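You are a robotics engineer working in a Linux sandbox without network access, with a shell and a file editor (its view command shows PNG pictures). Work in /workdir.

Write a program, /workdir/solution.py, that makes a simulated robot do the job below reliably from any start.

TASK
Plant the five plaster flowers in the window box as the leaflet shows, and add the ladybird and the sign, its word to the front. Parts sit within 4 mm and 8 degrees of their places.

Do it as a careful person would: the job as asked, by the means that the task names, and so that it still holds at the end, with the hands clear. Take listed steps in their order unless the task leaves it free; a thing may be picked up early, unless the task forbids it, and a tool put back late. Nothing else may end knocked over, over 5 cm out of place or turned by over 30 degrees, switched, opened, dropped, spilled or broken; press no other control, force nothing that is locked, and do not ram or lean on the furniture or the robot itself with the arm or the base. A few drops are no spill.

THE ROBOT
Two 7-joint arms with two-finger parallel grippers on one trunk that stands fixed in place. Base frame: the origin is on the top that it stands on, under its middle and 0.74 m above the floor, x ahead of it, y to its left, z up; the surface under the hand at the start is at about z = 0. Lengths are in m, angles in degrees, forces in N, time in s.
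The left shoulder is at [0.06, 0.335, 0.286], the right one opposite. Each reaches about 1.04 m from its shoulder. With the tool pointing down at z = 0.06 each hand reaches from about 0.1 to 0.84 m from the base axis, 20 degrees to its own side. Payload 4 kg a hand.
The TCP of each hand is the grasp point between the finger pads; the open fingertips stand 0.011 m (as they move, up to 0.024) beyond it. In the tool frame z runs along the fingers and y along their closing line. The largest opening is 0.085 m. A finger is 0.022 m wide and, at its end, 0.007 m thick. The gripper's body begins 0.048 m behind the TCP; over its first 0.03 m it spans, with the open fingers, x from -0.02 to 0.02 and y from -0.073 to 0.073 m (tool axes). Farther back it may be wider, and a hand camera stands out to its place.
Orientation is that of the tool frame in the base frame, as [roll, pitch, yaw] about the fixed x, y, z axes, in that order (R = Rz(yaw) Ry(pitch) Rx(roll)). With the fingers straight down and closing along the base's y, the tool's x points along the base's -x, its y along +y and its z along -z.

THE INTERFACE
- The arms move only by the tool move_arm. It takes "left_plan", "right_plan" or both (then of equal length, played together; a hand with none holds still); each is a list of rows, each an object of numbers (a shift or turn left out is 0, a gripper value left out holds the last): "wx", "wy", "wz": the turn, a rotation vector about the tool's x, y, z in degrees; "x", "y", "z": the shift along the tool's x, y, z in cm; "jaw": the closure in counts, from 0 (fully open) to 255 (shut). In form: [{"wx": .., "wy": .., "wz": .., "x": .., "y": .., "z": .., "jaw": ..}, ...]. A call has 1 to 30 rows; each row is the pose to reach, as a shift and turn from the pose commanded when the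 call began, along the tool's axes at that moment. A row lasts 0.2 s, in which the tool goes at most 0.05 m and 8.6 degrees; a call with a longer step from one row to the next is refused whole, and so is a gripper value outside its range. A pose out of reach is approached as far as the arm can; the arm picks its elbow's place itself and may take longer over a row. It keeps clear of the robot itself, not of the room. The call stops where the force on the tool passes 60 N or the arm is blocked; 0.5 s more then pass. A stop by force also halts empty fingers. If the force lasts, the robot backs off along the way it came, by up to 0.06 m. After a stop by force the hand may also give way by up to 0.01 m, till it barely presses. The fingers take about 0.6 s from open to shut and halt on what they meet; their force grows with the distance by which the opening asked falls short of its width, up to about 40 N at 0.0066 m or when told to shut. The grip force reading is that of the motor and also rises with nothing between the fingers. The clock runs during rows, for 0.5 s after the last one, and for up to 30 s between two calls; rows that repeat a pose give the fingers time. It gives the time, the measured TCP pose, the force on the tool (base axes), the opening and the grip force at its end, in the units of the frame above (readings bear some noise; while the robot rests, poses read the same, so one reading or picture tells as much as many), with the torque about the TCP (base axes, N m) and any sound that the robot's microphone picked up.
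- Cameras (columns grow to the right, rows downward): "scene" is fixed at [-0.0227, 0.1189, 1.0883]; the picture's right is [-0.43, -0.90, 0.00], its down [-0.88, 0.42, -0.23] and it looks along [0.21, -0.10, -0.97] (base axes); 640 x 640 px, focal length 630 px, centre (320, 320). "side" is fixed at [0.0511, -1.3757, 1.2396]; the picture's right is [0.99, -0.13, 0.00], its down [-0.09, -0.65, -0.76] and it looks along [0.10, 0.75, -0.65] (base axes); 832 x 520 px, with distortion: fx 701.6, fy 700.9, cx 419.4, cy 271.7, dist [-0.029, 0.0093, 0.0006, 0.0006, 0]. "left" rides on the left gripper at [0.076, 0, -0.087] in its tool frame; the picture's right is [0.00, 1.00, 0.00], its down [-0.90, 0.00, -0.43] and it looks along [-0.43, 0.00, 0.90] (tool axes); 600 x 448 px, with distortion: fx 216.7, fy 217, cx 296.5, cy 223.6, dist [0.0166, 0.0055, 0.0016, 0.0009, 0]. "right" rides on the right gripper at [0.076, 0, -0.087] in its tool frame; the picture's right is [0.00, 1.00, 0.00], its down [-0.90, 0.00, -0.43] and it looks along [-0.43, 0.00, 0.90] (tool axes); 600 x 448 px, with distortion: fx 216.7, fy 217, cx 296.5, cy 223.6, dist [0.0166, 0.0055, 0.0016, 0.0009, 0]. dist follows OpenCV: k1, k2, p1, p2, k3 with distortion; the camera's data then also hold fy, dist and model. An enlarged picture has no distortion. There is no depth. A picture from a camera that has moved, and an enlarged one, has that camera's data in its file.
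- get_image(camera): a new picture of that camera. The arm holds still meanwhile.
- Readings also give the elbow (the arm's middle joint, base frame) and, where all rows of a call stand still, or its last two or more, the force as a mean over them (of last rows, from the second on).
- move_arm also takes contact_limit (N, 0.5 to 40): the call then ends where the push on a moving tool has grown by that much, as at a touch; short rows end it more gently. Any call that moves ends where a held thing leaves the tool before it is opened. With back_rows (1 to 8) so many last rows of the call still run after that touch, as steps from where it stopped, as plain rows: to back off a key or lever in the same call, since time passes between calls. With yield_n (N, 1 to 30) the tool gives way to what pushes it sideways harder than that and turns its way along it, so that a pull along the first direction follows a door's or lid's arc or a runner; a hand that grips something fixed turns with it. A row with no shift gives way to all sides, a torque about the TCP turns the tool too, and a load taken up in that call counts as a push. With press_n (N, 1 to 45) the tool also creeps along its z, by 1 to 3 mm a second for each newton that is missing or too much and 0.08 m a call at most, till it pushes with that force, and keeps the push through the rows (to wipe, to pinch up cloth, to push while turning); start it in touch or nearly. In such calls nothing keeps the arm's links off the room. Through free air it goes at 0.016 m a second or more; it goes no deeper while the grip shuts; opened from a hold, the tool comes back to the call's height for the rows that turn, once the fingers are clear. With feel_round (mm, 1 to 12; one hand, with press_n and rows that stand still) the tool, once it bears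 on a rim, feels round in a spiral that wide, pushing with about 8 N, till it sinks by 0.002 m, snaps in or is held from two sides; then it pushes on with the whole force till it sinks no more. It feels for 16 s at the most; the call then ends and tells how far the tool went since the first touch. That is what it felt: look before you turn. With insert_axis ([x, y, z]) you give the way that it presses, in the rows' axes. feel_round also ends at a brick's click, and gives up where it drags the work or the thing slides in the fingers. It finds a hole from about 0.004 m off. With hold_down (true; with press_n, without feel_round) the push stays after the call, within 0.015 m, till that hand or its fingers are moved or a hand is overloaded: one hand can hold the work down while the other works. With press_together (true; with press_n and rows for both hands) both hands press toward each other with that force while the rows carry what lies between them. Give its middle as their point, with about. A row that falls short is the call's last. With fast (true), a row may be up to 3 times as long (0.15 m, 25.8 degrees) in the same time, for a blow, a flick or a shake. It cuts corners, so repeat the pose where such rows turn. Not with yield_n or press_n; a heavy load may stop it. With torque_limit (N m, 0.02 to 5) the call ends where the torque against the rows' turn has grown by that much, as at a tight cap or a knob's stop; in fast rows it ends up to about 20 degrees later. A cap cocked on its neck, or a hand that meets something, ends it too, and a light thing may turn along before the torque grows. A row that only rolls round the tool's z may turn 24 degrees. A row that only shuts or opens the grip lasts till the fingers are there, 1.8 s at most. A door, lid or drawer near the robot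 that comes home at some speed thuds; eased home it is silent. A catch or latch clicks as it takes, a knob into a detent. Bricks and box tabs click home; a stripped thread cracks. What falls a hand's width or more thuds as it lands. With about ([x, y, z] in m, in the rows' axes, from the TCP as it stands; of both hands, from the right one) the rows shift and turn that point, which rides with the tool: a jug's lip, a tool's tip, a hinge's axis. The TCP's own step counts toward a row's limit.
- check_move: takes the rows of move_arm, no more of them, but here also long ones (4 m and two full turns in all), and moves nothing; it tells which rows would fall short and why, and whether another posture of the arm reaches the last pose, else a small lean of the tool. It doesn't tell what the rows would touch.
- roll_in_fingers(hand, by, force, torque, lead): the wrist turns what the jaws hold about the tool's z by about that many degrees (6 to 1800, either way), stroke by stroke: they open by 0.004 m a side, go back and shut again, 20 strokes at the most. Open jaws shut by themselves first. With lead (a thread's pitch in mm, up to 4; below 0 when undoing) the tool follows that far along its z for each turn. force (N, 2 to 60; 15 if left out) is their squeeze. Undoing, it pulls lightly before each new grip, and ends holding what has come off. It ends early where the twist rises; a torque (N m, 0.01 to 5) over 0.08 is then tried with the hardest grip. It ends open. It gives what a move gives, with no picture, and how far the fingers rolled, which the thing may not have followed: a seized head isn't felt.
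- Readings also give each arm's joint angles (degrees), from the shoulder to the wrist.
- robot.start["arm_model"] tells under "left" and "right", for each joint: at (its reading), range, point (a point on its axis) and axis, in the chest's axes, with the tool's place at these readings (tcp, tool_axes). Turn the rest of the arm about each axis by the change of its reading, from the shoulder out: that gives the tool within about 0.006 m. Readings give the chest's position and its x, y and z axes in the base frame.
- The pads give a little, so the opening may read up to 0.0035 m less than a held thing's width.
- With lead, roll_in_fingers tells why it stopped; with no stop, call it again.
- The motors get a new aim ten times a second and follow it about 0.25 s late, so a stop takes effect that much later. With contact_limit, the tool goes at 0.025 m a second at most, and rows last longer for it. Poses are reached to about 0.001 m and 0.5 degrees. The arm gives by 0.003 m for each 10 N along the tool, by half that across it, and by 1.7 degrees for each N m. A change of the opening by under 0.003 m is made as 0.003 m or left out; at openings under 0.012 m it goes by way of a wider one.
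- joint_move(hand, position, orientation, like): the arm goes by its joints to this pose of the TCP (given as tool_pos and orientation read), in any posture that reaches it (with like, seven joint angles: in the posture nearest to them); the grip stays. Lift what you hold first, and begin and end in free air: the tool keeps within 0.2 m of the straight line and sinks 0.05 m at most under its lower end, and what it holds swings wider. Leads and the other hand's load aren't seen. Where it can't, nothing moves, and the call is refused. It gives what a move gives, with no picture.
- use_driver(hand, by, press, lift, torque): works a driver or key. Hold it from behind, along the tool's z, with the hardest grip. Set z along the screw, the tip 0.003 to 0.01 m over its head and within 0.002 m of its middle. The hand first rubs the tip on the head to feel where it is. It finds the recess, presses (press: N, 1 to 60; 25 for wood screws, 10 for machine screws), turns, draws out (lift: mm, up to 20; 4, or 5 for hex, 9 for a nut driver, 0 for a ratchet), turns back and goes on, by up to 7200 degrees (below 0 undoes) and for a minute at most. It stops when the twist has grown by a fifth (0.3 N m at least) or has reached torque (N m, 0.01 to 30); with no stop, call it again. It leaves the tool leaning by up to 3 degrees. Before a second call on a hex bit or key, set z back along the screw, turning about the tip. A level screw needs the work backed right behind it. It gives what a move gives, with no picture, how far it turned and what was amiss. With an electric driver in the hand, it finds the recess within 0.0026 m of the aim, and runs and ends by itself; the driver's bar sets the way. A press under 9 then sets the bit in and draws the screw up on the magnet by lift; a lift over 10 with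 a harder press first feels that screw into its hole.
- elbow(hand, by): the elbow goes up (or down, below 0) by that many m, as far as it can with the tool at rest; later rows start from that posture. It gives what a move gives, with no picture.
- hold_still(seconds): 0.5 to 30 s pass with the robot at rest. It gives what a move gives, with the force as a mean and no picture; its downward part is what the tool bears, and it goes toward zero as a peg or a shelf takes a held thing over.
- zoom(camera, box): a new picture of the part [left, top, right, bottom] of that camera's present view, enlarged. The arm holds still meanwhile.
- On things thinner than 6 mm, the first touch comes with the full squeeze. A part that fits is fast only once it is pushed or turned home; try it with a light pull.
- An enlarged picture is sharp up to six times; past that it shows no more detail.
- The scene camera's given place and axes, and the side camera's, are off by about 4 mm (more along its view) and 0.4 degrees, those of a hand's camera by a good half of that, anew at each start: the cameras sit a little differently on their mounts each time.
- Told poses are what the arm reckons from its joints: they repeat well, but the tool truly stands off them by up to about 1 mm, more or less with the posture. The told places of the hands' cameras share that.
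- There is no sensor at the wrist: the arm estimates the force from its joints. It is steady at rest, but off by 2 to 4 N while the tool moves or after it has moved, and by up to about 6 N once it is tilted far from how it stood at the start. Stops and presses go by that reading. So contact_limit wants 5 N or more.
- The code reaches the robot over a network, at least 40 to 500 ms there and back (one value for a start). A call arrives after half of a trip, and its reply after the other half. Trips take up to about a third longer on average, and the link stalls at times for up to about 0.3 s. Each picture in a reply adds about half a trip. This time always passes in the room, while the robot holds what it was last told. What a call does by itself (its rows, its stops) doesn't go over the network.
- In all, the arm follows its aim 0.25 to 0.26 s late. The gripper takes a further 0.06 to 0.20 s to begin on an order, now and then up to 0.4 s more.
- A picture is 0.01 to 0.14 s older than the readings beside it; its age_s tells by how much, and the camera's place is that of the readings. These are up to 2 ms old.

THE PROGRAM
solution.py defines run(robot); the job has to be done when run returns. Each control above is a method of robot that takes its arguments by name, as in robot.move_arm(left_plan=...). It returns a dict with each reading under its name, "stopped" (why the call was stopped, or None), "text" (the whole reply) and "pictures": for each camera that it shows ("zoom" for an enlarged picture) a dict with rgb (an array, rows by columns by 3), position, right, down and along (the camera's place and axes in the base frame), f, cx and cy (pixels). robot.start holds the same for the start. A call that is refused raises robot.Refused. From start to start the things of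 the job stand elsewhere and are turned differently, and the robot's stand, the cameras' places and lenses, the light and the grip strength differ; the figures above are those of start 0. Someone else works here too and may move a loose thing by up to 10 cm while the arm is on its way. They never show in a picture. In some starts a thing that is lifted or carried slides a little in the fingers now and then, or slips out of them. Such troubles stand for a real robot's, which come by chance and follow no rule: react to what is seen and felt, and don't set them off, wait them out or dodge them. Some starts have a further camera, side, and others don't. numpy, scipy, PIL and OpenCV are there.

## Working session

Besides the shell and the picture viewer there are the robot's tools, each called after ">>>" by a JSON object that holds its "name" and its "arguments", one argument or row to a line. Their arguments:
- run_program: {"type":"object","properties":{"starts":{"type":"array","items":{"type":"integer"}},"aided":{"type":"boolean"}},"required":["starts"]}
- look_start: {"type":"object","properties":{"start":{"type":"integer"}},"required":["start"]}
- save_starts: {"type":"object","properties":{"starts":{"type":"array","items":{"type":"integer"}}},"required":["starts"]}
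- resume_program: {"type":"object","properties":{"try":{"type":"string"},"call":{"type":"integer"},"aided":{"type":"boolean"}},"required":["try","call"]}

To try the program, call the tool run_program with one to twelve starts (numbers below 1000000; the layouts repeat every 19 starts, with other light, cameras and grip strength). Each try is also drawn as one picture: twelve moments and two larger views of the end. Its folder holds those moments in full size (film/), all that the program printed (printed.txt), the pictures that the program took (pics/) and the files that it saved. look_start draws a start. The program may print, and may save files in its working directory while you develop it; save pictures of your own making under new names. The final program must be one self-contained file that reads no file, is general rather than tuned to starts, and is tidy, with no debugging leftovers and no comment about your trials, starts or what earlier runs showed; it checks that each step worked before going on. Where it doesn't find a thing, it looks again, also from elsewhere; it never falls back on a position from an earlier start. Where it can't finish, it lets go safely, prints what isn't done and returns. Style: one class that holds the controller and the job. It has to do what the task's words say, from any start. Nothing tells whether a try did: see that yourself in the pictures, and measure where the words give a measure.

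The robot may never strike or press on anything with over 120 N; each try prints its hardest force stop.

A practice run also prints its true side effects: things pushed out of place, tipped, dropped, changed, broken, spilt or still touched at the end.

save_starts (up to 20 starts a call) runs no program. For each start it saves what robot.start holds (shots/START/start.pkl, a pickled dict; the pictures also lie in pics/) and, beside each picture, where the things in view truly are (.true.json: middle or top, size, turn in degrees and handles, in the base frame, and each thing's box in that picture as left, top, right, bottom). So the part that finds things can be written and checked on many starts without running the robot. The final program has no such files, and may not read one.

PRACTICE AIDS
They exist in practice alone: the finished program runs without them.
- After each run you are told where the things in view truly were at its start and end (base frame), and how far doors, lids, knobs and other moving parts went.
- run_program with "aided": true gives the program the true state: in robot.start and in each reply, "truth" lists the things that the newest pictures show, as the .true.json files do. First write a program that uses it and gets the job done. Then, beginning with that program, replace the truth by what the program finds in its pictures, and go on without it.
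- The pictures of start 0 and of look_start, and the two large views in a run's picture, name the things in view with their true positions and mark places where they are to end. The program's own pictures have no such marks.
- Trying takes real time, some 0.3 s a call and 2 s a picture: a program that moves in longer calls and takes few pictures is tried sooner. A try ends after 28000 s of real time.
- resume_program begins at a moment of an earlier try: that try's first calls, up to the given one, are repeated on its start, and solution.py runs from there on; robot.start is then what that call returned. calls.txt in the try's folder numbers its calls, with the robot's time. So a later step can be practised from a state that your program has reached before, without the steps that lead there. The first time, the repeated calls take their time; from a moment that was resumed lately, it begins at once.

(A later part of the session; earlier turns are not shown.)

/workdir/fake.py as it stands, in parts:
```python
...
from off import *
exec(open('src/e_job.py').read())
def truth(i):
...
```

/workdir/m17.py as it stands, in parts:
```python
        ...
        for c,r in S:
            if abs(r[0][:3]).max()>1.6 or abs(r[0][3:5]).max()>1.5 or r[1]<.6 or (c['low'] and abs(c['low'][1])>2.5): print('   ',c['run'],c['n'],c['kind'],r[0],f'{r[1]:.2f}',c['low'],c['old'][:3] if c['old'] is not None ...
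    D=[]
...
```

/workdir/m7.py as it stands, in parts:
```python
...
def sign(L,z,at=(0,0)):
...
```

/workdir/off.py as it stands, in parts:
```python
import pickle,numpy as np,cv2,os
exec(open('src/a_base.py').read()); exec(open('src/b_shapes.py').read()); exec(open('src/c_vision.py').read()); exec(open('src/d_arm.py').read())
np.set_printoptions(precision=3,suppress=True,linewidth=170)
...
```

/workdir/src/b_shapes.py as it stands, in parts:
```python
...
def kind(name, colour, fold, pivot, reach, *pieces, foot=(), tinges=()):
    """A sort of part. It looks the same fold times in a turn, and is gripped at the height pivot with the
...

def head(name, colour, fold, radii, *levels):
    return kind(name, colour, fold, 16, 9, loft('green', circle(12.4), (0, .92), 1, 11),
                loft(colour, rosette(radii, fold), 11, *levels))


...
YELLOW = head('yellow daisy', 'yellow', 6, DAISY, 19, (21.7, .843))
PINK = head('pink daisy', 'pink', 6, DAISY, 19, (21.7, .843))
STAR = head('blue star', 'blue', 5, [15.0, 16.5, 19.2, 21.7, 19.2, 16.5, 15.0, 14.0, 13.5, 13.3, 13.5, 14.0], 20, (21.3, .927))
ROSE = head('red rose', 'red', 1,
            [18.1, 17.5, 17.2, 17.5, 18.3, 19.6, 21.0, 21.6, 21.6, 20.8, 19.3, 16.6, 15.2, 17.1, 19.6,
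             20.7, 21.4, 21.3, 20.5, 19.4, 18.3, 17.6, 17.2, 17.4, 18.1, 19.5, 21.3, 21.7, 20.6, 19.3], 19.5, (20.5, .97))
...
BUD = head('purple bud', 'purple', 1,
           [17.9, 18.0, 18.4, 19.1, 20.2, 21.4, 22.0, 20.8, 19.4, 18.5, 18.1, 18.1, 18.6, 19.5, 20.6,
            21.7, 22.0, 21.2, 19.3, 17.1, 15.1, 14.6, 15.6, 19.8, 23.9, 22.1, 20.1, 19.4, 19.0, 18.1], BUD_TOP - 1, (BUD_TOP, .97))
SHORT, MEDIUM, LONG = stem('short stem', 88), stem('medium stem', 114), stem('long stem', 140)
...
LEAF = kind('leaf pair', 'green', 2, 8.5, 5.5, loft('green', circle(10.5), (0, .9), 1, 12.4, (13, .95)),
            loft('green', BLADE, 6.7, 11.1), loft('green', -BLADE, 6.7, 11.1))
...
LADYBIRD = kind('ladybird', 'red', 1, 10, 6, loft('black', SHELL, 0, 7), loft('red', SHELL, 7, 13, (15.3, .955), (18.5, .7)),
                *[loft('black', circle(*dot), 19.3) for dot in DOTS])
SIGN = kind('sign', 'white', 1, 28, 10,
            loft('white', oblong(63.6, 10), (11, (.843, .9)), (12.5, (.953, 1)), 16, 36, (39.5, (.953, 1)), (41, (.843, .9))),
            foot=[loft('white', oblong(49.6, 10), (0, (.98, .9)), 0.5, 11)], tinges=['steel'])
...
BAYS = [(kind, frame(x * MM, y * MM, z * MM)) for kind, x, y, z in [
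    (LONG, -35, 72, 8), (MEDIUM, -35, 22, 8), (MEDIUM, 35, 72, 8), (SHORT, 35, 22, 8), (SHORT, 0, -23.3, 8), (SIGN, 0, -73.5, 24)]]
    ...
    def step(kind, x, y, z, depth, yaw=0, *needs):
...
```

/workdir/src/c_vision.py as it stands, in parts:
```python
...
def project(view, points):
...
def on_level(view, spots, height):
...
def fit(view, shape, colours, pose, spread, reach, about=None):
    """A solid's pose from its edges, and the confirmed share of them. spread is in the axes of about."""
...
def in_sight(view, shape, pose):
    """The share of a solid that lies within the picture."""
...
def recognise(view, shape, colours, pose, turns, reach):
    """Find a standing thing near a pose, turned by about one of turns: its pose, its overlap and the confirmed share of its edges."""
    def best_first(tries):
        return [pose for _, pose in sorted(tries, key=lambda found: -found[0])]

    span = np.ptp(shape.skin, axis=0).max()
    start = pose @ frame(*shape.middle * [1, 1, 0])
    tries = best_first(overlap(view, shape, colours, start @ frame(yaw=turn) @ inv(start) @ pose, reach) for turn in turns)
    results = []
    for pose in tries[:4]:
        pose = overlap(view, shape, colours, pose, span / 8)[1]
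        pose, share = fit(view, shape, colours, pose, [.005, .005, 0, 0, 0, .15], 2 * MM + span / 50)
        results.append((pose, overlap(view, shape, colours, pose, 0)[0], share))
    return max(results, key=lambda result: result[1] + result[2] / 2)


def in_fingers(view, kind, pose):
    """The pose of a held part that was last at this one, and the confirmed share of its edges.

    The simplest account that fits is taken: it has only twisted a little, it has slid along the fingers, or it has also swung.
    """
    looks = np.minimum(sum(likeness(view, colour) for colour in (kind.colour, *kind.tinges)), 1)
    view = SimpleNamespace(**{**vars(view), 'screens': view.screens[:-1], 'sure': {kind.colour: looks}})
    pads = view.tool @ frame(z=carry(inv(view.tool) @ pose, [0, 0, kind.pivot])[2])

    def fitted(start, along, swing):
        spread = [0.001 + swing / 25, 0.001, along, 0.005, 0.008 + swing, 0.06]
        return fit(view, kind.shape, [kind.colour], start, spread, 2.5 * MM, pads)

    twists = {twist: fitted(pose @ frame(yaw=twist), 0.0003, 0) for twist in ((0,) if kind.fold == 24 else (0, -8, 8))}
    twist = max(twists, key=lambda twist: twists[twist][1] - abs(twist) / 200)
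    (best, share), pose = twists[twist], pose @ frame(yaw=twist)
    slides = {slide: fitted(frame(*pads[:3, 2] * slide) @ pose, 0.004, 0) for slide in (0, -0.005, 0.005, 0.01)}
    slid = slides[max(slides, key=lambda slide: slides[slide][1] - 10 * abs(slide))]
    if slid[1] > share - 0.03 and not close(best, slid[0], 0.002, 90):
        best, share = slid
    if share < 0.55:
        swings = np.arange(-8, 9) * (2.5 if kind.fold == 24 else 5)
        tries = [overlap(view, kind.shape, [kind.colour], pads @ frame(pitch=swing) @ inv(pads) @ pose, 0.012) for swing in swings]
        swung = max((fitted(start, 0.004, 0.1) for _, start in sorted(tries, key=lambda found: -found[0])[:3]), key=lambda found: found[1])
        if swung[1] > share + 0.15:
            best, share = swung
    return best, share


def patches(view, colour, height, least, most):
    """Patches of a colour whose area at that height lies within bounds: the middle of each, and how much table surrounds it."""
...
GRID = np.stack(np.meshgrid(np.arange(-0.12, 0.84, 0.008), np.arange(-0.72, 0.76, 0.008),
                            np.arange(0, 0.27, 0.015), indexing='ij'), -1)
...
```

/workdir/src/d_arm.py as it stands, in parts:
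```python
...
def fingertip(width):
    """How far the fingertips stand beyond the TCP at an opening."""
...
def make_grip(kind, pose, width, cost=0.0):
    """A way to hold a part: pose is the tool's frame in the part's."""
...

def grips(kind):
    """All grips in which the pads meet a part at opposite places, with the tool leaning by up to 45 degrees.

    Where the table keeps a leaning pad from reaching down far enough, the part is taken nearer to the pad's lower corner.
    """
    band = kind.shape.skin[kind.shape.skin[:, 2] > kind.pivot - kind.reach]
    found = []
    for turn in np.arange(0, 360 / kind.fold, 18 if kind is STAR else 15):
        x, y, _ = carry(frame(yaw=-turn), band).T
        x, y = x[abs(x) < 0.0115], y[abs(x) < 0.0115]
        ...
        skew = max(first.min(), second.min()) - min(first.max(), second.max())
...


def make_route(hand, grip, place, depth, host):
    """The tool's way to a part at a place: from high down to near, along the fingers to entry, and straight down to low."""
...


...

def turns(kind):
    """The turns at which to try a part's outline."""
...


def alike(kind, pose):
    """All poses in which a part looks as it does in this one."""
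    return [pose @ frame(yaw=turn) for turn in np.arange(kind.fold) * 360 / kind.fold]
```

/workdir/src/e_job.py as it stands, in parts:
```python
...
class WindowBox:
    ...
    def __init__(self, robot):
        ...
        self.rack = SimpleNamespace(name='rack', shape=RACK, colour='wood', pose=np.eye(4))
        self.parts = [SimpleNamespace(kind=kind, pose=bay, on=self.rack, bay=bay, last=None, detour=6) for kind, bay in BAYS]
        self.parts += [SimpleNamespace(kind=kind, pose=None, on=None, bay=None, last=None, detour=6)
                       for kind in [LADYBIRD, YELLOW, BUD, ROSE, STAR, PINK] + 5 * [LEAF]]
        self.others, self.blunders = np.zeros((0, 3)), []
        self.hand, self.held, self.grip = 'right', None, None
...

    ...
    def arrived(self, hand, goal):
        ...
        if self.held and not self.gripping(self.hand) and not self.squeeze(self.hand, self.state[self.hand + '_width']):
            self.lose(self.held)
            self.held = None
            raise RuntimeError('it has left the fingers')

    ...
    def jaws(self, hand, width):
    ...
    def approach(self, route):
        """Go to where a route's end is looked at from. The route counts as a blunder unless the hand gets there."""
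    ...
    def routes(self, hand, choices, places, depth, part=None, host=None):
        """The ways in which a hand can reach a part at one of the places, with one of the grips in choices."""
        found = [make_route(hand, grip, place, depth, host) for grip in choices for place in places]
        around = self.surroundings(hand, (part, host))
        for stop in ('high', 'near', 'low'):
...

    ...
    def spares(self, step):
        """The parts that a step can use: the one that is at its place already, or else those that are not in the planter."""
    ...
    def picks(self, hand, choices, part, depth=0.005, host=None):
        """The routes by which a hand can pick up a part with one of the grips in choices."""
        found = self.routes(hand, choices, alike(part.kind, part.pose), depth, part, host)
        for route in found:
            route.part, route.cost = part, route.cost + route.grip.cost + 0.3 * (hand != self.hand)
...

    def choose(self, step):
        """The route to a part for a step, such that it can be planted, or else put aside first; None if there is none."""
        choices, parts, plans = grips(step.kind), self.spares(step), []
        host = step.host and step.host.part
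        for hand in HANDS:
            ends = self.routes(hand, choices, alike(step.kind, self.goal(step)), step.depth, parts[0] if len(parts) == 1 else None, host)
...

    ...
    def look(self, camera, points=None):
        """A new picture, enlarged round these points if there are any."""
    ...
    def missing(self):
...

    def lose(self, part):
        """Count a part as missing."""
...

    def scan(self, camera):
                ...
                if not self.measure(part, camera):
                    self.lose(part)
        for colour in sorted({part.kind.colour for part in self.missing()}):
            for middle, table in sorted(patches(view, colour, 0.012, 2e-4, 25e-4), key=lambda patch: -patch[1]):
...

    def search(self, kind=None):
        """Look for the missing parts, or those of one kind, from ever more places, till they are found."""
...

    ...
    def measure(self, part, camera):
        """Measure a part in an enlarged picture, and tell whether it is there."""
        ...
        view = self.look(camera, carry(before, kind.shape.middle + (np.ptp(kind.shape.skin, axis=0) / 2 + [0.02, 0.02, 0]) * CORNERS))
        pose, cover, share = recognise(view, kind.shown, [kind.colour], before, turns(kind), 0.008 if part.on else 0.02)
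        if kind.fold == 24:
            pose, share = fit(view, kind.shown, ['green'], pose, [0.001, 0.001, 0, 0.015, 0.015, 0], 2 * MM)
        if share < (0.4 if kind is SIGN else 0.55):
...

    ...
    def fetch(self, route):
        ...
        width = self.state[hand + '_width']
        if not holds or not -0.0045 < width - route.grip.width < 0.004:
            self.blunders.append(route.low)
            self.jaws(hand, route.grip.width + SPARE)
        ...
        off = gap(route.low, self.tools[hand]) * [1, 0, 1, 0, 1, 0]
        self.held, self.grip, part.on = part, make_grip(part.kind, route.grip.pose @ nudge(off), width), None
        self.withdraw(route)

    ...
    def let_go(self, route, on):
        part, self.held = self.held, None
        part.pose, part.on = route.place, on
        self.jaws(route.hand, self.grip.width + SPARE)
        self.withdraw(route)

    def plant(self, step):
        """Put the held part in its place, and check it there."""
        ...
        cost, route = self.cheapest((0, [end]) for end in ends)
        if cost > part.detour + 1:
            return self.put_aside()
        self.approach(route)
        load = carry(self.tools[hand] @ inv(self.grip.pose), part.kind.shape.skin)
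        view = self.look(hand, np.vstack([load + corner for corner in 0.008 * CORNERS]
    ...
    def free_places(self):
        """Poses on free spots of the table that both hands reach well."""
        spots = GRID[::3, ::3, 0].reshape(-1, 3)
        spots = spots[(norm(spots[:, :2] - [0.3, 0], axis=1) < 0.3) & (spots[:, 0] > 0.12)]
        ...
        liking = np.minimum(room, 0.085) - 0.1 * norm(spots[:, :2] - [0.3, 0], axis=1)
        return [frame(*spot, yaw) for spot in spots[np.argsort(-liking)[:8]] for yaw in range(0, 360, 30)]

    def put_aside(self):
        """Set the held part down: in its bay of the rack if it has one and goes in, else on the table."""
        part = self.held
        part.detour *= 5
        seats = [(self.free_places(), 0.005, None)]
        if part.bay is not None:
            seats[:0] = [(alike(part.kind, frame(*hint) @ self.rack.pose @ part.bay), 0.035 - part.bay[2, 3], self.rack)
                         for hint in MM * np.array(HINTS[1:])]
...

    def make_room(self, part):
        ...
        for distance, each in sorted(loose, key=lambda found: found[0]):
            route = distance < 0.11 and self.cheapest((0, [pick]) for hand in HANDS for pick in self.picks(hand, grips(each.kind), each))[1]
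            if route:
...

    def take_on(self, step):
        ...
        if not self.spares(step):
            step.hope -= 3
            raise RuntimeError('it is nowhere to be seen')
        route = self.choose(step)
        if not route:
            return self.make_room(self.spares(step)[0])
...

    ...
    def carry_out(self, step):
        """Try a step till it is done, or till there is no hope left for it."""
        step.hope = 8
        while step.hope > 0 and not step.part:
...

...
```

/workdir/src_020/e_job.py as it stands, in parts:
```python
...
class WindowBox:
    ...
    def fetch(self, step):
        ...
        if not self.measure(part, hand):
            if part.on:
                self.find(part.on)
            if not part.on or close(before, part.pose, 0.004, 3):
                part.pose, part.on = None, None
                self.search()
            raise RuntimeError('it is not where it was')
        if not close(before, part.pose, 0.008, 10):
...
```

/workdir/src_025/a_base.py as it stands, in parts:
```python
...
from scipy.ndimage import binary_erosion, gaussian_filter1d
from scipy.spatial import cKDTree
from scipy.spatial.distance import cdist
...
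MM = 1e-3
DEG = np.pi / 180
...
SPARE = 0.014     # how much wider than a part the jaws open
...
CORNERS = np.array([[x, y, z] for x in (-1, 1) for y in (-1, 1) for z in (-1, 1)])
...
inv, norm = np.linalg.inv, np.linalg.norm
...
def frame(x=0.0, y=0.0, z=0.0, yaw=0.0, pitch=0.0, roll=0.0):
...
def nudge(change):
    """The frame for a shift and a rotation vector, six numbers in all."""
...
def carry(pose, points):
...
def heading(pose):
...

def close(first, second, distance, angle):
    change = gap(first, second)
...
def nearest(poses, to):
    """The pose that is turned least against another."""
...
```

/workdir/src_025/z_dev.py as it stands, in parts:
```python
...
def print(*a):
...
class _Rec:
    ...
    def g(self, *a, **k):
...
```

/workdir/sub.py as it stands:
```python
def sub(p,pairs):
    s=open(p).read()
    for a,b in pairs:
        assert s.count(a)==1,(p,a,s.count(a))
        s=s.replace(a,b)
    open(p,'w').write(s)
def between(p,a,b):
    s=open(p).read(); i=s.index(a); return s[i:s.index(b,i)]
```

```bash
cd /workdir && python hv.py 024; python hv.py 025; sed -i 's/abs(r\[0\]\[:3\]).max()>1.6 or/abs(r[0][5]-(c["old"][5] if c["old"] is not None else r[0][5]))>1.5 or abs(r[0][:3]).max()>2 or/; s/c\[.old.\]\[:3\] if c\[.old.\] is not None else None,r\[2\]\[:4\]/c["old"]/' m17.py; OMP_NUM_THREADS=1 timeout 570 python m17.py 024 025 027 2>&1 | cut -c1-200
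```

```text
198
200
ladybird 36 med [-0.1  0.2 -0.   0.   0.  -0.3] sd [0.3 0.3 0.1 0.  0.  0.4] share [84. 89. 94.] loose z [-0.1  0.   0.1]
sign 36 med [ 0.2  0.5 -0.1  0.   0.2 -0.1] sd [0.5 0.2 0.1 0.  0.1 0.3] share [49. 89. 96.] loose z [-0.1 -0.1  0.1]
    024_start26 65 sign [ 0.6  0.4 -0.1  0.1 -0.  -0.2] 0.56 ('True', 1.4) [ 0.6  0.4 -0.1  0.1 -0.  -0.2]
    025_start39 69 sign [-0.1  1.2 -0.   1.9  0.1  1.5] 0.97 ('True', 0.9) [-0.1  0.7 -0.1 -0.   0.1 -0.1]
    027_start64 65 sign [ 0.8  0.4 -0.   0.   0.1  0.2] 0.49 ('True', 1.1) [ 0.8  0.4 -0.   0.   0.1  0.2]
stem 180 med [ 0.1  0.4 -0.   0.1 -0.1 -0.1] sd [0.3 0.6 0.  0.3 0.2 0.4] share [73. 90. 99.] loose z [-0.9 -0.1  0.5]
    024_start30 109 medium stem [ 0.9  1.3 -2.3  0.5 -0.  -0.2] 1.00 ('True', -2.2) [ 0.9  1.3 -2.3  0.5 -0.  -0.2]
    024_start33 110 medium stem [-0.2  0.7 -2.3  0.2 -0.3  0.3] 1.00 ('True', 0.8) [-0.2  0.7 -2.3  0.2 -0.3  0.3]
    027_start63 166 short stem [-0.2 -0.2 -2.2 -0.2 -0.2  0.3] 0.99 ('True', -0.2) [-0.2 -0.2 -2.2 -0.2 -0.2  0.3]
leaf pair 178 med [-0.1  0.2  0.   0.   0.1 -0.1] sd [0.3 0.4 0.  0.  0.1 0.3] share [76. 87. 97.] loose z [ 0.  -0.   0.1]
    024_start25 262 leaf pair [-1.   0.6  4.6  0.   0.1 -4.7] 0.94 ('True', -1.4) [-1.   0.6  4.6  0.   0.1 -4.7]
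    024_start30 267 leaf pair [  0.6  -1.3   0.1  -4.    0.2 -11.1] 0.91 None [  0.5   0.6   0.1  -0.1   0.2 -10.4]
    025_start47 224 leaf pair [ 0.   0.2  2.5 -0.   0.1  5.9] 0.88 ('True', 0.3) [ 0.   0.2  2.5 -0.   0.1  5.9]
    025_start47 265 leaf pair [ 0.5 -0.3  2.7  0.   0.  -7.2] 0.82 None [ 0.5 -0.3  2.7  0.   0.  -7.2]
    027_start59 225 leaf pair [ 0.1 -0.7  0.1 -2.1  0.3 -9. ] 0.81 ('True', 2.3) [-1.4  0.8  3.  -0.   0.  -3.3]
head 172 med [-0.   0.2  0.  -0.   0.   0. ] sd [0.3 0.4 0.  0.  0.1 0.3] share [68. 90. 96.] loose z [-0.1  0.   0.1]
    024_start19 366 red rose [ 0.3  0.8 -0.   4.   0.1  1.7] 0.76 None [-1.   0.6  2.3  0.   0.4 -0.6]
    024_start32 385 red rose [ 1.2 -0.6 -2.2 -2.1 -0.2 -4.1] 0.75 ('True', 0.4) [ 1.5 -0.1 -2.5 -0.  -0.3 -2.7]
    027_start57 305 pink daisy [-2.6  0.3 -2.  -0.   0.1  0.2] 0.93 ('True', -1.4) [-2.6  0.3 -2.  -0.   0.1  0.2]
    027_start59 288 yellow daisy [-2.6  0.  -0.   0.   0.1 -0.1] 0.94 ('True', -0.6) [-2.6  0.  -0.   0.   0.1 -0.1]
    027_start63 364 blue star [ 2.   0.1  2.2 -0.  -0.   4.4] 0.98 ('True', 1.6) [ 2.   0.1  2.2 -0.  -0.   4.4]
    027_start63 386 red rose [-3.3 -0.  -3.2  0.   0.   0.5] 1.00 ('True', -1.9) [-3.3 -0.  -3.2  0.   0.   0.5]
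foot new [ 0.16 -0.06  0.01] [0.54 0.18 0.05] old [ 0.16 -0.07  0.01] [0.55 0.2  0.05] diff [-0.  0.  0.] [0.06 0.06 0.03] [0.15 0.14 0.06]
59.192620277404785
```

```bash
cd /workdir && python - <<'E'
from sub import *
sub('src/c_vision.py',[("""    def fitted(start, along, swing):
        spread = [0.001 + swing / 25, 0.001, along, 0.005, 0.008 + swing, 0.06]
        return fit(view, kind.shape, [kind.colour], start, spread, 2.5 * MM, pads)

    twists = {twist: fitted(pose @ frame(yaw=twist), 0.0003, 0) for twist in ((0,) if kind.fold == 24 else (0, -8, 8))}
    twist = max(twists, key=lambda twist: twists[twist][1] - abs(twist) / 200)
    (best, share), pose = twists[twist], pose @ frame(yaw=twist)
""","""    def fitted(start, along, swing, about=pads):
        spread = [0.001 + swing / 25, 0.001, along, 0.006, 0.006 + swing, 0.06]
        return fit(view, kind.shape, [kind.colour], start, spread, 2.5 * MM, about)

    twists = {twist: fitted(pose @ frame(yaw=twist), 0.0003, 0, pose @ frame(z=kind.pivot)) for twist in (0, -8, 8)}
    best, share = twists[max(twists, key=lambda twist: twists[twist][1] - abs(twist) / 200)]
    pose = pose @ frame(yaw=heading(inv(pose) @ best) * (share > 0.6))
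""")])
E
OMP_NUM_THREADS=1 timeout 570 python m17.py 024 025 027 2>&1 | cut -c1-200
```

```text
ladybird 36 med [-0.1  0.2 -0.  -0.   0.  -0.2] sd [0.3 0.3 0.1 0.1 0.  0.3] share [81. 89. 94.] loose z [-0.1  0.   0.1]
sign 36 med [ 0.3  0.5 -0.2  0.   0.1 -0.1] sd [0.5 0.2 0.1 0.1 0.1 0.2] share [50. 89. 95.] loose z [-0.3 -0.2  0.1]
    024_start26 65 sign [ 0.7  0.5 -0.3  0.1 -0.  -0.2] 0.56 ('True', 1.4) [ 0.6  0.4 -0.1  0.1 -0.  -0.2]
    027_start64 65 sign [ 0.9  0.4 -0.2  0.   0.   0. ] 0.50 ('True', 1.1) [ 0.8  0.4 -0.   0.   0.1  0.2]
stem 180 med [ 0.1  0.4 -0.   0.2 -0.1 -0.1] sd [0.3 0.6 0.  0.3 0.1 0.3] share [69. 90. 98.] loose z [-0.1  0.   0.1]
    024_start29 91 long stem [-1.3 -0.  -0.  -0.2 -0.3 -8.2] 0.83 ('True', 0.1) [-1.  -0.2 -0.  -0.1 -0.6  0.4]
    024_start30 167 short stem [-0.1  1.2 -0.   0.8  0.   0.7] 0.98 ('True', -0.1) [-0.   1.2 -0.   0.1 -0.  -2.5]
    024_start31 170 short stem [ 0.1  0.9 -0.   0.4 -0.1 -0.1] 0.99 ('True', -0.4) [ 0.2  0.9 -0.   0.1 -0.1 -1.9]
    024_start33 110 medium stem [-0.3  0.7 -2.1  0.2 -0.2  0.1] 1.00 ('True', 0.8) [-0.2  0.7 -2.3  0.2 -0.3  0.3]
    025_start47 185 short stem [-0.4  0.6 -2.   0.3 -0.  -1. ] 0.83 ('True', 1.0) [-1.3  0.7 -0.1  0.1  0.2 -1.9]
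    027_start63 166 short stem [-0.3 -0.2 -2.1 -0.2 -0.2  0.7] 0.98 ('True', -0.2) [-0.2 -0.2 -2.2 -0.2 -0.2  0.3]
    027_start66 182 short stem [ 0.   0.7 -0.   0.6  0.   0.2] 0.80 ('True', -0.0) [ 0.   0.6 -0.   0.1  0.1 -2.1]
leaf pair 178 med [-0.1  0.2  0.   0.   0.1 -0.1] sd [0.3 0.4 0.  0.  0.  0.3] share [77. 87. 97.] loose z [-0.1  0.   0.2]
    024_start20 344 leaf pair [0.2 2.  0.  2.7 0.4 4.7] 0.97 None [0.3 0.8 0.  0.1 0.3 6.7]
    024_start21 229 leaf pair [ -0.6   1.2  -0.1   2.9   0.1 -10.9] 0.92 None [ -0.7   0.2  -0.    0.    0.1 -11.6]
    024_start25 262 leaf pair [-0.8  0.9  4.4  1.2  0.  -4.5] 0.95 ('True', -1.4) [-1.   0.6  4.6  0.   0.1 -4.7]
    024_start30 267 leaf pair [ 0.5 -2.1 -0.2 -5.6  0.3 -9.6] 0.92 None [  0.5   0.6   0.1  -0.1   0.2 -10.4]
    025_start39 258 leaf pair [ 0.8  0.3 -0.   2.3  0.1  9.3] 0.99 ('True', -1.1) [ 0.7 -0.6  0.1 -0.   0.2  8.1]
    025_start46 241 leaf pair [ 0.5  0.6  0.2  2.1  0.  -8. ] 0.94 None [ 0.5 -0.1  0.1  0.   0.  -8.5]
    025_start47 224 leaf pair [0.  0.2 2.6 0.  0.1 6. ] 0.89 ('True', 0.3) [ 0.   0.2  2.5 -0.   0.1  5.9]
    025_start47 265 leaf pair [ 0.6  0.2  2.6  1.8 -0.  -6.8] 0.80 None [ 0.5 -0.3  2.7  0.   0.  -7.2]
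    025_start56 309 leaf pair [ 0.7 -0.7 -0.1 -2.7  0.1 -9.9] 0.84 None [  0.7   0.3   0.   -0.1  -0.1 -10.5]
    027_start59 225 leaf pair [ 0.2 -0.8  0.  -2.4  0.2 -8.9] 0.82 ('True', 2.3) [-1.4  0.8  3.  -0.   0.  -3.3]
    027_start63 282 leaf pair [ 0.5  0.   0.2  2.4  0.1 -8.8] 0.96 None [ 0.5 -0.8  0.1  0.   0.1 -9.4]
    027_start64 243 leaf pair [ 1.   0.2  0.4  1.8  0.1 -6.5] 0.98 None [ 1.1 -0.5  0.2  0.   0.2 -7. ]
    027_start65 243 leaf pair [ 0.3 -0.7 -0.2 -2.5 -0.3 -9.4] 1.00 None [  0.4   0.2  -0.1  -0.   -0.4 -10.1]
    027_start65 265 leaf pair [ 1.1  0.3 -0.2  1.6  0.   5.9] 0.93 None [ 1.  -0.3 -0.   0.1 -0.1  6.3]
head 172 med [-0.   0.2  0.  -0.   0.   0. ] sd [0.3 0.4 0.1 0.  0.  0.3] share [74. 91. 96.] loose z [-0.1  0.   0.1]
    024_start19 366 red rose [-1.1  0.6  2.5 -0.7  0.2 -1. ] 0.80 None [-1.   0.6  2.3  0.   0.4 -0.6]
    024_start32 385 red rose [ 1.4 -0.1 -2.5 -0.1 -0.1 -2.7] 0.77 ('True', 0.4) [ 1.5 -0.1 -2.5 -0.  -0.3 -2.7]
    027_start57 305 pink daisy [-2.6  0.3 -2.  -0.   0.1  0.2] 0.94 ('True', -1.4) [-2.6  0.3 -2.  -0.   0.1  0.2]
    027_start59 288 yellow daisy [-2.6  0.  -0.  -0.   0.1 -0.1] 0.94 ('True', -0.6) [-2.6  0.  -0.   0.   0.1 -0.1]
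    027_start63 364 blue star [ 2.1  0.1  2.1 -0.  -0.   4.5] 0.98 ('True', 1.6) [ 2.   0.1  2.2 -0.  -0.   4.4]
    027_start63 386 red rose [-3.3 -0.1 -3.2  0.   0.   0.5] 1.00 ('True', -1.9) [-3.3 -0.  -3.2  0.   0.   0.5]
    027_start65 331 purple bud [-1.3 -0.7  0.2 -2.2  0.1 -8.4] 0.89 ('True', -0.0) [-1.2 -0.3 -0.1  0.   0.1 -7.4]
foot new [ 0.12 -0.06  0.02] [0.46 0.18 0.16] old [ 0.16 -0.07  0.01] [0.55 0.2  0.05] diff [-0.04  0.01  0.01] [0.15 0.07 0.14] [1.38 0.28 1.82]
55.46690225601196
```

```bash
cd /workdir && cp -r src src_027 && python - <<'E'
from sub import *
sub('src/a_base.py',[("from scipy.spatial import cKDTree","from scipy.spatial import ConvexHull, cKDTree"),
('''def close(first, second''','''def lying(pose):
    return pose[2, 2] < 0.9


def close(first, second''')])
sub('src/b_shapes.py',[('''def head(name,''','''def rests(kind):
    """The poses in which a part can come to rest on the table: on each face of its hull that has its middle above it."""
    planes, middle = ConvexHull(kind.shape.skin).equations, kind.shape.skin.mean(0)
    feet = middle - (planes[:, :3] @ middle + planes[:, 3])[:, None] * planes[:, :3]
    found = [np.eye(4)]
    for plane in planes[(feet @ planes[:, :3].T + planes[:, 3]).max(1) < 1e-5]:
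        if all(pose[2, :3] @ plane[:3] > -0.97 for rest in found for pose in alike(kind, rest)):
            found.append(frame(z=-plane[3], roll=np.arccos(np.clip(-plane[2], -1, 1)) / DEG) @ frame(yaw=np.arctan2(-plane[0], -plane[1]) / DEG))
    return found


def alike(kind, pose):
    """All poses in which a part looks as it does in this one."""
    return [pose @ frame(yaw=turn) for turn in np.arange(kind.fold) * 360 / kind.fold]


def turns(kind):
    """The turns at which to try the outline of an upright part."""
    return [0] if kind.fold == 24 else [-6, 0, 6] if kind is SIGN else np.arange(0, 360 / kind.fold, 10)


def head(name,''')])
old=between('src/d_arm.py','def grips(kind):','def make_route(')
sub('src/d_arm.py',[(old,'''def grips(kind, lies):
    """All grips in which the pads meet a part at opposite places, with the tool leaning by up to 45 degrees.

    Where the table keeps a leaning pad from reaching down far enough, the part is taken nearer to the pad's lower corner.
    A part that has fallen over is best taken so that the tool has least to lean to set it upright.
    """
    rest = lies if lying(lies) else np.eye(4)
    *spot, pivot = carry(rest, [0, 0, kind.pivot])
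    along = rest[:2, 2 if abs(rest[2, 2]) < 0.95 else 0]
    found = []
    for turn in np.arange(0, 360 if lying(rest) else 360 / kind.fold, 18 if kind is STAR else 15):
        level = inv(rest) @ frame(*spot, pivot, np.arctan2(along[1], along[0]) / DEG + turn)
        x, y, z = carry(inv(level), kind.shape.skin).T
        between = (abs(x) < 0.0115) & (z > -kind.reach)
        x, y = x[between], y[between]
        width, (first, second) = np.ptp(y), (x[y > y.max() - 0.5 * MM], x[y < y.min() + 0.5 * MM])
        skew = max(first.min(), second.min()) - min(first.max(), second.max())
        if skew > 0.03 * width or abs(level[2, 1]) > 0.15 or kind is SIGN and abs(level[0, 1]) < 0.99:
            continue
        wobble = max(0, 1 - max(np.ptp(first), np.ptp(second)) / 0.012) * (width / 0.04) ** 2
        for lean in (0, -15, 15, -30, 30, -45, 45):
            sin, cos = abs(np.sin(lean * DEG)), np.cos(lean * DEG)
            too_low = max(0, kind.reach * cos + 0.011 * sin + min(2.5 * MM, 0.3 * pivot) - pivot)
            aside = min(too_low / (sin + 1e-9), 0.011 * sin)
            reach = kind.reach - (too_low - aside * sin) / cos
            pose = (level @ frame(y=(y.max() + y.min()) / 2, roll=180)
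                    @ frame(pitch=lean) @ frame(np.sign(lean) * aside, 0, reach - fingertip(width)))
            cost = (lean / 30) ** 2 + abs(lean) / 60 + wobble + 0.3 * (skew > 0) + (kind is LEAF and turn % 90 > 0)
            found.append(make_grip(kind, pose, width, cost + lying(rest) * abs(upright_lean(pose)) / 5))
    return found


def upright_lean(grip_pose):
    """How the tool leans when it holds a part upright in this grip."""
    return np.arctan2(grip_pose[2, 0], -grip_pose[2, 2]) / DEG


def righted(kind, grip, most):
    """The pose on the table that is nearest to upright for a part in this grip, if the tool leans by no more than most."""
    pose = frame(roll=180) @ frame(pitch=np.clip(upright_lean(grip.pose), -most, most)) @ inv(grip.pose)
    return frame(*-carry(pose, kind.shape.middle)[:2], -carry(pose, kind.shape.skin)[:, 2].min()) @ pose


'''),(between('src/d_arm.py','def turns(kind):','    return [pose @ frame(yaw=turn)')+"    return [pose @ frame(yaw=turn) for turn in np.arange(kind.fold) * 360 / kind.fold]\n\n\n","")])
sub('src/c_vision.py',[('''    """Find a standing thing near a pose, turned by about one of turns: its pose, its overlap and the confirmed share of its edges."""''',
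'''    """Find a thing near a pose, turned by about one of turns: its pose, its overlap and the confirmed share of its edges."""'''),
("    start = pose @ frame(*shape.middle * [1, 1, 0])\n","    start = frame(*carry(pose, shape.middle))\n"),
("2 * MM + span / 50)","2 * MM + span / 50, frame(*carry(pose, shape.middle)))"),
('''def in_fingers(view''','''def recognise_loose(view, kind, point, fallen, before=None):
    """Like recognise, for a part on the table that is seen near a point, upright unless it has fallen. In doubt it lies as before."""
    def merit(found):
        pose, cover, share = found
        return cover + share / 2 + 0.06 * (before is not None and close(before, nearest(alike(kind, pose), before), 0.008, 10))

    results = []
    for rest in rests(kind) if fallen else [np.eye(4)]:
        middle = carry(rest, kind.shape.middle)
        start = frame(*on_level(view, project(view, point), middle[2]) - middle) @ rest
        results.append(recognise(view, kind.shape, [kind.colour], start,
                                 range(0, 360, 10) if lying(rest) or kind is SIGN else turns(kind), 0.02))
    return max(results, key=merit)


def in_fingers(view''')])
sub('src/e_job.py',[
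("""        self.parts = [SimpleNamespace(kind=kind, pose=bay, on=self.rack, bay=bay, last=None, detour=6) for kind, bay in BAYS]
        self.parts += [SimpleNamespace(kind=kind, pose=None, on=None, bay=None, last=None, detour=6)
                       for kind in [LADYBIRD, YELLOW, BUD, ROSE, STAR, PINK] + 5 * [LEAF]]
""","""        loose = [(kind, None) for kind in [LADYBIRD, YELLOW, BUD, ROSE, STAR, PINK] + 5 * [LEAF]]
        self.parts = [SimpleNamespace(kind=kind, pose=bay, on=None if bay is None else self.rack, bay=bay, seats={}, fallen=False, detour=6)
                      for kind, bay in BAYS + loose]
"""),
("""            self.lose(self.held)
            self.held = None
""","""            self.lose(self.held, fallen=True)
            self.held = None
"""),
("""        found = [make_route(hand, grip, place, depth, host) for grip in choices for place in places]
""","""        found = [make_route(hand, grip, place, depth, host) for grip in choices for place in places if place[2] @ grip.pose[:, 2] < -0.45]
"""),
("""        found = self.routes(hand, choices, alike(part.kind, part.pose), depth, part, host)
""","""        found = self.routes(hand, choices, [part.pose] if lying(part.pose) else alike(part.kind, part.pose), depth, part, host)
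"""),
("""        choices, parts, plans = grips(step.kind), self.spares(step), []
        host = step.host and step.host.part
""","""        parts = [part for part in self.spares(step) if not lying(part.pose)] or self.spares(step)[:1]
        choices, host, plans = grips(step.kind, parts[0].pose), step.host and step.host.part, []
"""),
(between('src/e_job.py','    def lose(self, part):','    def search(self'),'''    def note_seat(self, part, thing, pose):
        """Remember a seat in the planter or the rack as one to look at if the part goes missing."""
        part.seats[thing.name] = thing, inv(thing.pose) @ pose

    def lose(self, part, fallen=False):
        """Count a part as missing."""
        if part.on:
            self.note_seat(part, part.on, part.pose)
        part.pose, part.on, part.fallen = None, None, part.fallen or fallen

    def scan(self, camera):
        """Take a closer look at the seats where a missing part has been, and at every patch of its colour that isn't a known thing."""
        view = self.look(camera)
        for part in self.missing():
            for thing, seat in list(part.seats.values()):
                if part.pose is None and in_sight(view, part.kind.shown, thing.pose @ seat) > 0.95:
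                    part.on, part.pose = thing, thing.pose @ seat
                    if not self.measure(part, camera):
                        self.lose(part)
        for colour in sorted({part.kind.colour for part in self.missing()}):
            for middle, table in sorted(patches(view, colour, 0.012, 2e-4, 35e-4), key=lambda patch: -patch[1]):
                wanted = {part.kind.name: part for part in self.missing() if part.kind.colour == colour}.values()
                if not wanted or table < 0.2 or any(
                        cdist([project(view, middle)], project(view, carry(part.pose, part.kind.shape.skin))).min()
                        < 0.018 * view.focal / norm(middle - view.pose[:3, 3])
                        for part in self.parts if part.pose is not None and part.kind.colour == colour):
                    continue
                size = max(np.ptp(part.kind.shape.skin, axis=0).max() for part in wanted)
                closer = self.look(camera, middle + (size / 2 + 0.022) * CORNERS * [1, 1, 0.3])
                for part in wanted:
                    pose, cover, share = recognise_loose(closer, part.kind, middle, part.fallen)
                    if cover > 0.72 and share > 0.65:
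                        part.pose = pose
                        self.others = self.others[norm(self.others[:, :2] - carry(pose, part.kind.shape.middle)[:2], axis=1) > 0.045]
                        break

'''),
("""        pose, cover, share = recognise(view, kind.shown, [kind.colour], before, turns(kind), 0.008 if part.on else 0.02)
        if kind.fold == 24:
""","""        if part.on:
            pose, _, share = recognise(view, kind.shown, [kind.colour], before, turns(kind), 0.008)
        else:
            pose, _, share = recognise_loose(view, kind, carry(before, kind.shape.middle), part.fallen, before)
        if kind.fold == 24 and not lying(pose):
"""),
("""        if not holds or not -0.0045 < width - route.grip.width < 0.004:
""","""        if not holds or abs(width - route.grip.width) > (0.008 if lying(part.pose) else 0.0045):
"""),
("""        self.held, self.grip, part.on = part, make_grip(part.kind, route.grip.pose @ nudge(off), width), None
""","""        if part.on:
            self.note_seat(part, part.on, part.pose)
        self.held, self.grip = part, make_grip(part.kind, route.grip.pose @ nudge(off), width)
        part.on, part.fallen = None, lying(part.pose)
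"""),
("""        part.pose, part.on = route.place, on
        self.jaws(route.hand, self.grip.width + SPARE)
""","""        part.pose, part.on = route.place, on
        if part.fallen and not on:
            self.lose(part)
        self.jaws(route.hand, self.grip.width + SPARE)
"""),
("""        if cost > part.detour + 1:
            return self.put_aside()
        self.approach(route)
""","""        if cost > part.detour + 1 or part.fallen and part.kind.fold < 24:
            return self.put_aside()
        self.note_seat(part, self.planter, route.place)
        self.approach(route)
"""),
("""            self.lose(part)
            raise RuntimeError('it did not stay in its place')""","""            self.lose(part, fallen=True)
            raise RuntimeError('it did not stay in its place')"""),
("spots = GRID[::3, ::3, 0]","spots = GRID[::5, ::5, 0]"),
("        return [frame(*spot, yaw) for spot in spots[np.argsort(-liking)[:8]] for yaw in range(0, 360, 30)]",
 "        return [frame(*spots[k], yaw) for k in np.argsort(-liking)[:14] if room[k] > 0.04 for yaw in range(0, 360, 30)]"),
("""else on the table.\"\"\"
        part = self.held
        part.detour *= 5
        seats = [(self.free_places(), 0.005, None)]
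        if part.bay is not None:
""","""else on the table, as upright as can be.\"\"\"
        part, spots = self.held, self.free_places()
        part.detour *= 1 if part.fallen else 5
        seats = [([spot @ righted(part.kind, self.grip, most) for spot in spots], 0.005, None) for most in (60, 52, 45)]
        if part.bay is not None and not part.fallen:
"""),
("self.picks(hand, grips(each.kind), each))[1]","self.picks(hand, grips(each.kind, each.pose), each))[1]"),
("""            step.hope -= 3
""","""            step.hope -= 3
            for part in self.missing():
                part.fallen = True
"""),
("step.hope = 8","step.hope = 10"),
])
E
python - <<'E'
from off import *
import time
for k in (LEAF,YELLOW,STAR,ROSE,BUD,LADYBIRD,SIGN,SHORT,MEDIUM,LONG):
    t=time.time(); R=rests(k); t=time.time()-t
    print(k.name,len(grips(k,np.eye(4))),f'{t:.2f}s com',(k.shape.skin.mean(0)*1e3).round(1))
    for r in R[1:]:
        P=frame(.3,.1,0,37)@r; G=grips(k,P); g=min(G,key=lambda g:g.cost) if G else None
        print('    roll',round(np.degrees(np.arccos(r[2,2]))),'spin',round(np.degrees(np.arctan2(r[2,0],r[2,1]))),'minz',round(carry(r,k.shape.skin)[:,2].min()*1e3,2),'grips',len(G),g and (round(g.width*1e3),round(upright_lean(g.pose)),round(g.cost,1),round(np.degrees(np.arccos(np.clip(righted(k,g,60)[2,2],-1,1))))))
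E
```

```text
leaf pair 28 0.01s com [ 0.3 -0.   7.3]
    roll 90 spin 172 minz 0.0 grips 14 (56, 45, np.float64(13.2), 0)
    roll 90 spin 8 minz -0.0 grips 14 (56, 45, np.float64(13.2), 0)
    roll 180 spin 180 minz -0.0 grips 56 (21, 135, np.float64(30.2), 75)
yellow daisy 14 0.04s com [ 0.4 -0.  13.1]
    roll 50 spin 38 minz 0.0 grips 14 (40, 5, np.float64(4.3), 0)
    roll 56 spin -60 minz -0.0 grips 14 (42, 11, np.float64(5.4), 0)
    roll 90 spin -120 minz 0.0 grips 14 (42, 45, np.float64(12.4), 0)
    roll 180 spin -180 minz -0.0 grips 84 (38, 135, np.float64(30.0), 75)
blue star 28 0.02s com [ 0.3 -0.  13.3]
    roll 62 spin -144 minz 0.0 grips 14 (41, 17, np.float64(6.8), 0)
    roll 48 spin -98 minz 0.0 grips 0 None
    roll 50 spin -52 minz 0.0 grips 0 None
    roll 90 spin -72 minz 0.0 grips 14 (41, 45, np.float64(12.3), 0)
    roll 180 spin 0 minz -0.0 grips 140 (38, 135, np.float64(30.0), 75)
    roll 45 spin 68 minz 0.0 grips 14 (41, 0, np.float64(3.6), 0)
red rose 140 0.04s com [ 0.3  0.  13.1]
    roll 54 spin 142 minz 0.0 grips 14 (39, 9, np.float64(4.8), 0)
    roll 49 spin -68 minz 0.0 grips 14 (39, 4, np.float64(3.8), 0)
    roll 64 spin -112 minz -0.0 grips 14 (41, 19, np.float64(6.9), 0)
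    roll 53 spin -142 minz 0.0 grips 14 (40, 8, np.float64(4.6), 0)
    roll 61 spin 127 minz 0.0 grips 14 (39, 16, np.float64(6.4), 0)
    roll 54 spin 112 minz 0.0 grips 14 (39, -9, np.float64(4.9), 0)
    roll 49 spin 89 minz -0.0 grips 14 (39, 4, np.float64(3.8), 0)
    roll 64 spin 2 minz -0.0 grips 14 (40, 19, np.float64(7.0), 0)
    roll 52 spin -22 minz -0.0 grips 14 (39, -7, np.float64(4.4), 0)
    roll 47 spin 172 minz 0.0 grips 14 (40, 2, np.float64(3.4), 0)
    roll 54 spin 38 minz 0.0 grips 14 (40, 9, np.float64(4.7), 0)
    roll 48 spin 68 minz 0.0 grips 14 (41, 3, np.float64(3.8), 0)
    roll 45 spin 8 minz 0.0 grips 14 (40, 0, np.float64(3.2), 0)
    roll 90 spin 127 minz 0.0 grips 14 (39, 45, np.float64(12.3), 0)
    roll 90 spin 77 minz 0.0 grips 14 (40, 45, np.float64(12.3), 0)
    roll 90 spin -52 minz 0.0 grips 14 (39, 45, np.float64(12.3), 0)
    roll 90 spin 175 minz 0.0 grips 14 (40, 45, np.float64(12.3), 0)
    roll 90 spin -115 minz 0.0 grips 14 (41, 45, np.float64(12.3), 0)
    roll 90 spin 4 minz 0.0 grips 14 (40, 45, np.float64(12.3), 0)
    roll 180 spin -180 minz -0.0 grips 140 (39, 135, np.float64(30.0), 75)
purple bud 126 0.01s com [ 0.3  0.2 14.2]
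    roll 56 spin -68 minz 0.0 grips 0 None
    roll 61 spin -87 minz 0.0 grips 14 (44, -16, np.float64(6.4), 0)
    roll 47 spin 8 minz 0.0 grips 14 (40, 2, np.float64(3.4), 0)
    roll 51 spin 112 minz -0.0 grips 14 (40, 6, np.float64(4.4), 0)
    roll 64 spin 27 minz -0.0 grips 14 (39, 19, np.float64(6.8), 0)
    roll 47 spin 68 minz 0.0 grips 14 (42, 2, np.float64(3.4), 0)
    roll 178 spin 160 minz -0.0 grips 126 (40, 133, np.float64(29.7), 73)
    roll 41 spin -22 minz 0.0 grips 14 (40, -4, np.float64(3.7), 0)
    roll 59 spin 154 minz -0.0 grips 14 (40, 14, np.float64(5.9), 0)
    roll 51 spin 172 minz 0.0 grips 14 (40, -6, np.float64(4.3), 0)
    roll 48 spin -142 minz 0.0 grips 14 (40, -3, np.float64(3.6), 0)
    roll 90 spin -87 minz 0.0 grips 14 (44, 45, np.float64(12.1), 0)
    roll 90 spin 27 minz 0.0 grips 14 (39, 45, np.float64(12.0), 0)
    roll 90 spin 82 minz 0.0 grips 14 (44, 45, np.float64(12.1), 0)
    roll 90 spin 149 minz 0.0 grips 14 (41, 45, np.float64(12.1), 0)
ladybird 168 0.01s com [ 0.1  0.2 11.8]
    roll 90 spin -167 minz 0.0 grips 14 (31, 45, np.float64(12.0), 0)
    roll 90 spin -90 minz 0.0 grips 14 (34, 45, np.float64(12.0), 0)
    roll 90 spin 72 minz 0.0 grips 14 (34, 45, np.float64(12.0), 0)
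    roll 90 spin -74 minz -0.0 grips 14 (34, 45, np.float64(12.0), 0)
    roll 90 spin 4 minz 0.0 grips 14 (31, 45, np.float64(12.0), 0)
    roll 90 spin 171 minz 0.0 grips 14 (31, 45, np.float64(12.0), 0)
    roll 180 spin 0 minz 0.0 grips 168 (33, 135, np.float64(30.2), 75)
sign 14 0.00s com [ 0.9  0.2 19.8]
    roll 90 spin 90 minz 0.0 grips 0 None
    roll 65 spin 90 minz 0.0 grips 0 None
    roll 90 spin -180 minz -0.0 grips 14 (64, 45, np.float64(12.0), 0)
    roll 90 spin -90 minz 0.0 grips 0 None
    roll 90 spin 0 minz 0.0 grips 14 (64, 45, np.float64(12.0), 0)
    roll 65 spin -90 minz 0.0 grips 0 None
    roll 180 spin -180 minz 0.0 grips 14 (64, 135, np.float64(30.4), 75)
short stem 7 0.11s com [ 0.2 -0.  42.4]
    roll 90 spin -97 minz 0.0 grips 14 (10, 45, np.float64(12.0), 0)
    roll 180 spin 0 minz 0.0 grips 168 (16, 135, np.float64(30.1), 75)
medium stem 7 0.07s com [ 0.2 -0.  53. ]
    roll 93 spin -67 minz -0.0 grips 14 (10, 48, np.float64(12.6), 0)
    roll 180 spin 0 minz 0.0 grips 168 (16, 135, np.float64(30.1), 75)
long stem 7 0.07s com [ 0.2 -0.  65.1]
    roll 92 spin -67 minz 0.0 grips 14 (10, 47, np.float64(12.4), 0)
    roll 180 spin 0 minz 0.0 grips 168 (16, 135, np.float64(30.1), 75)
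```

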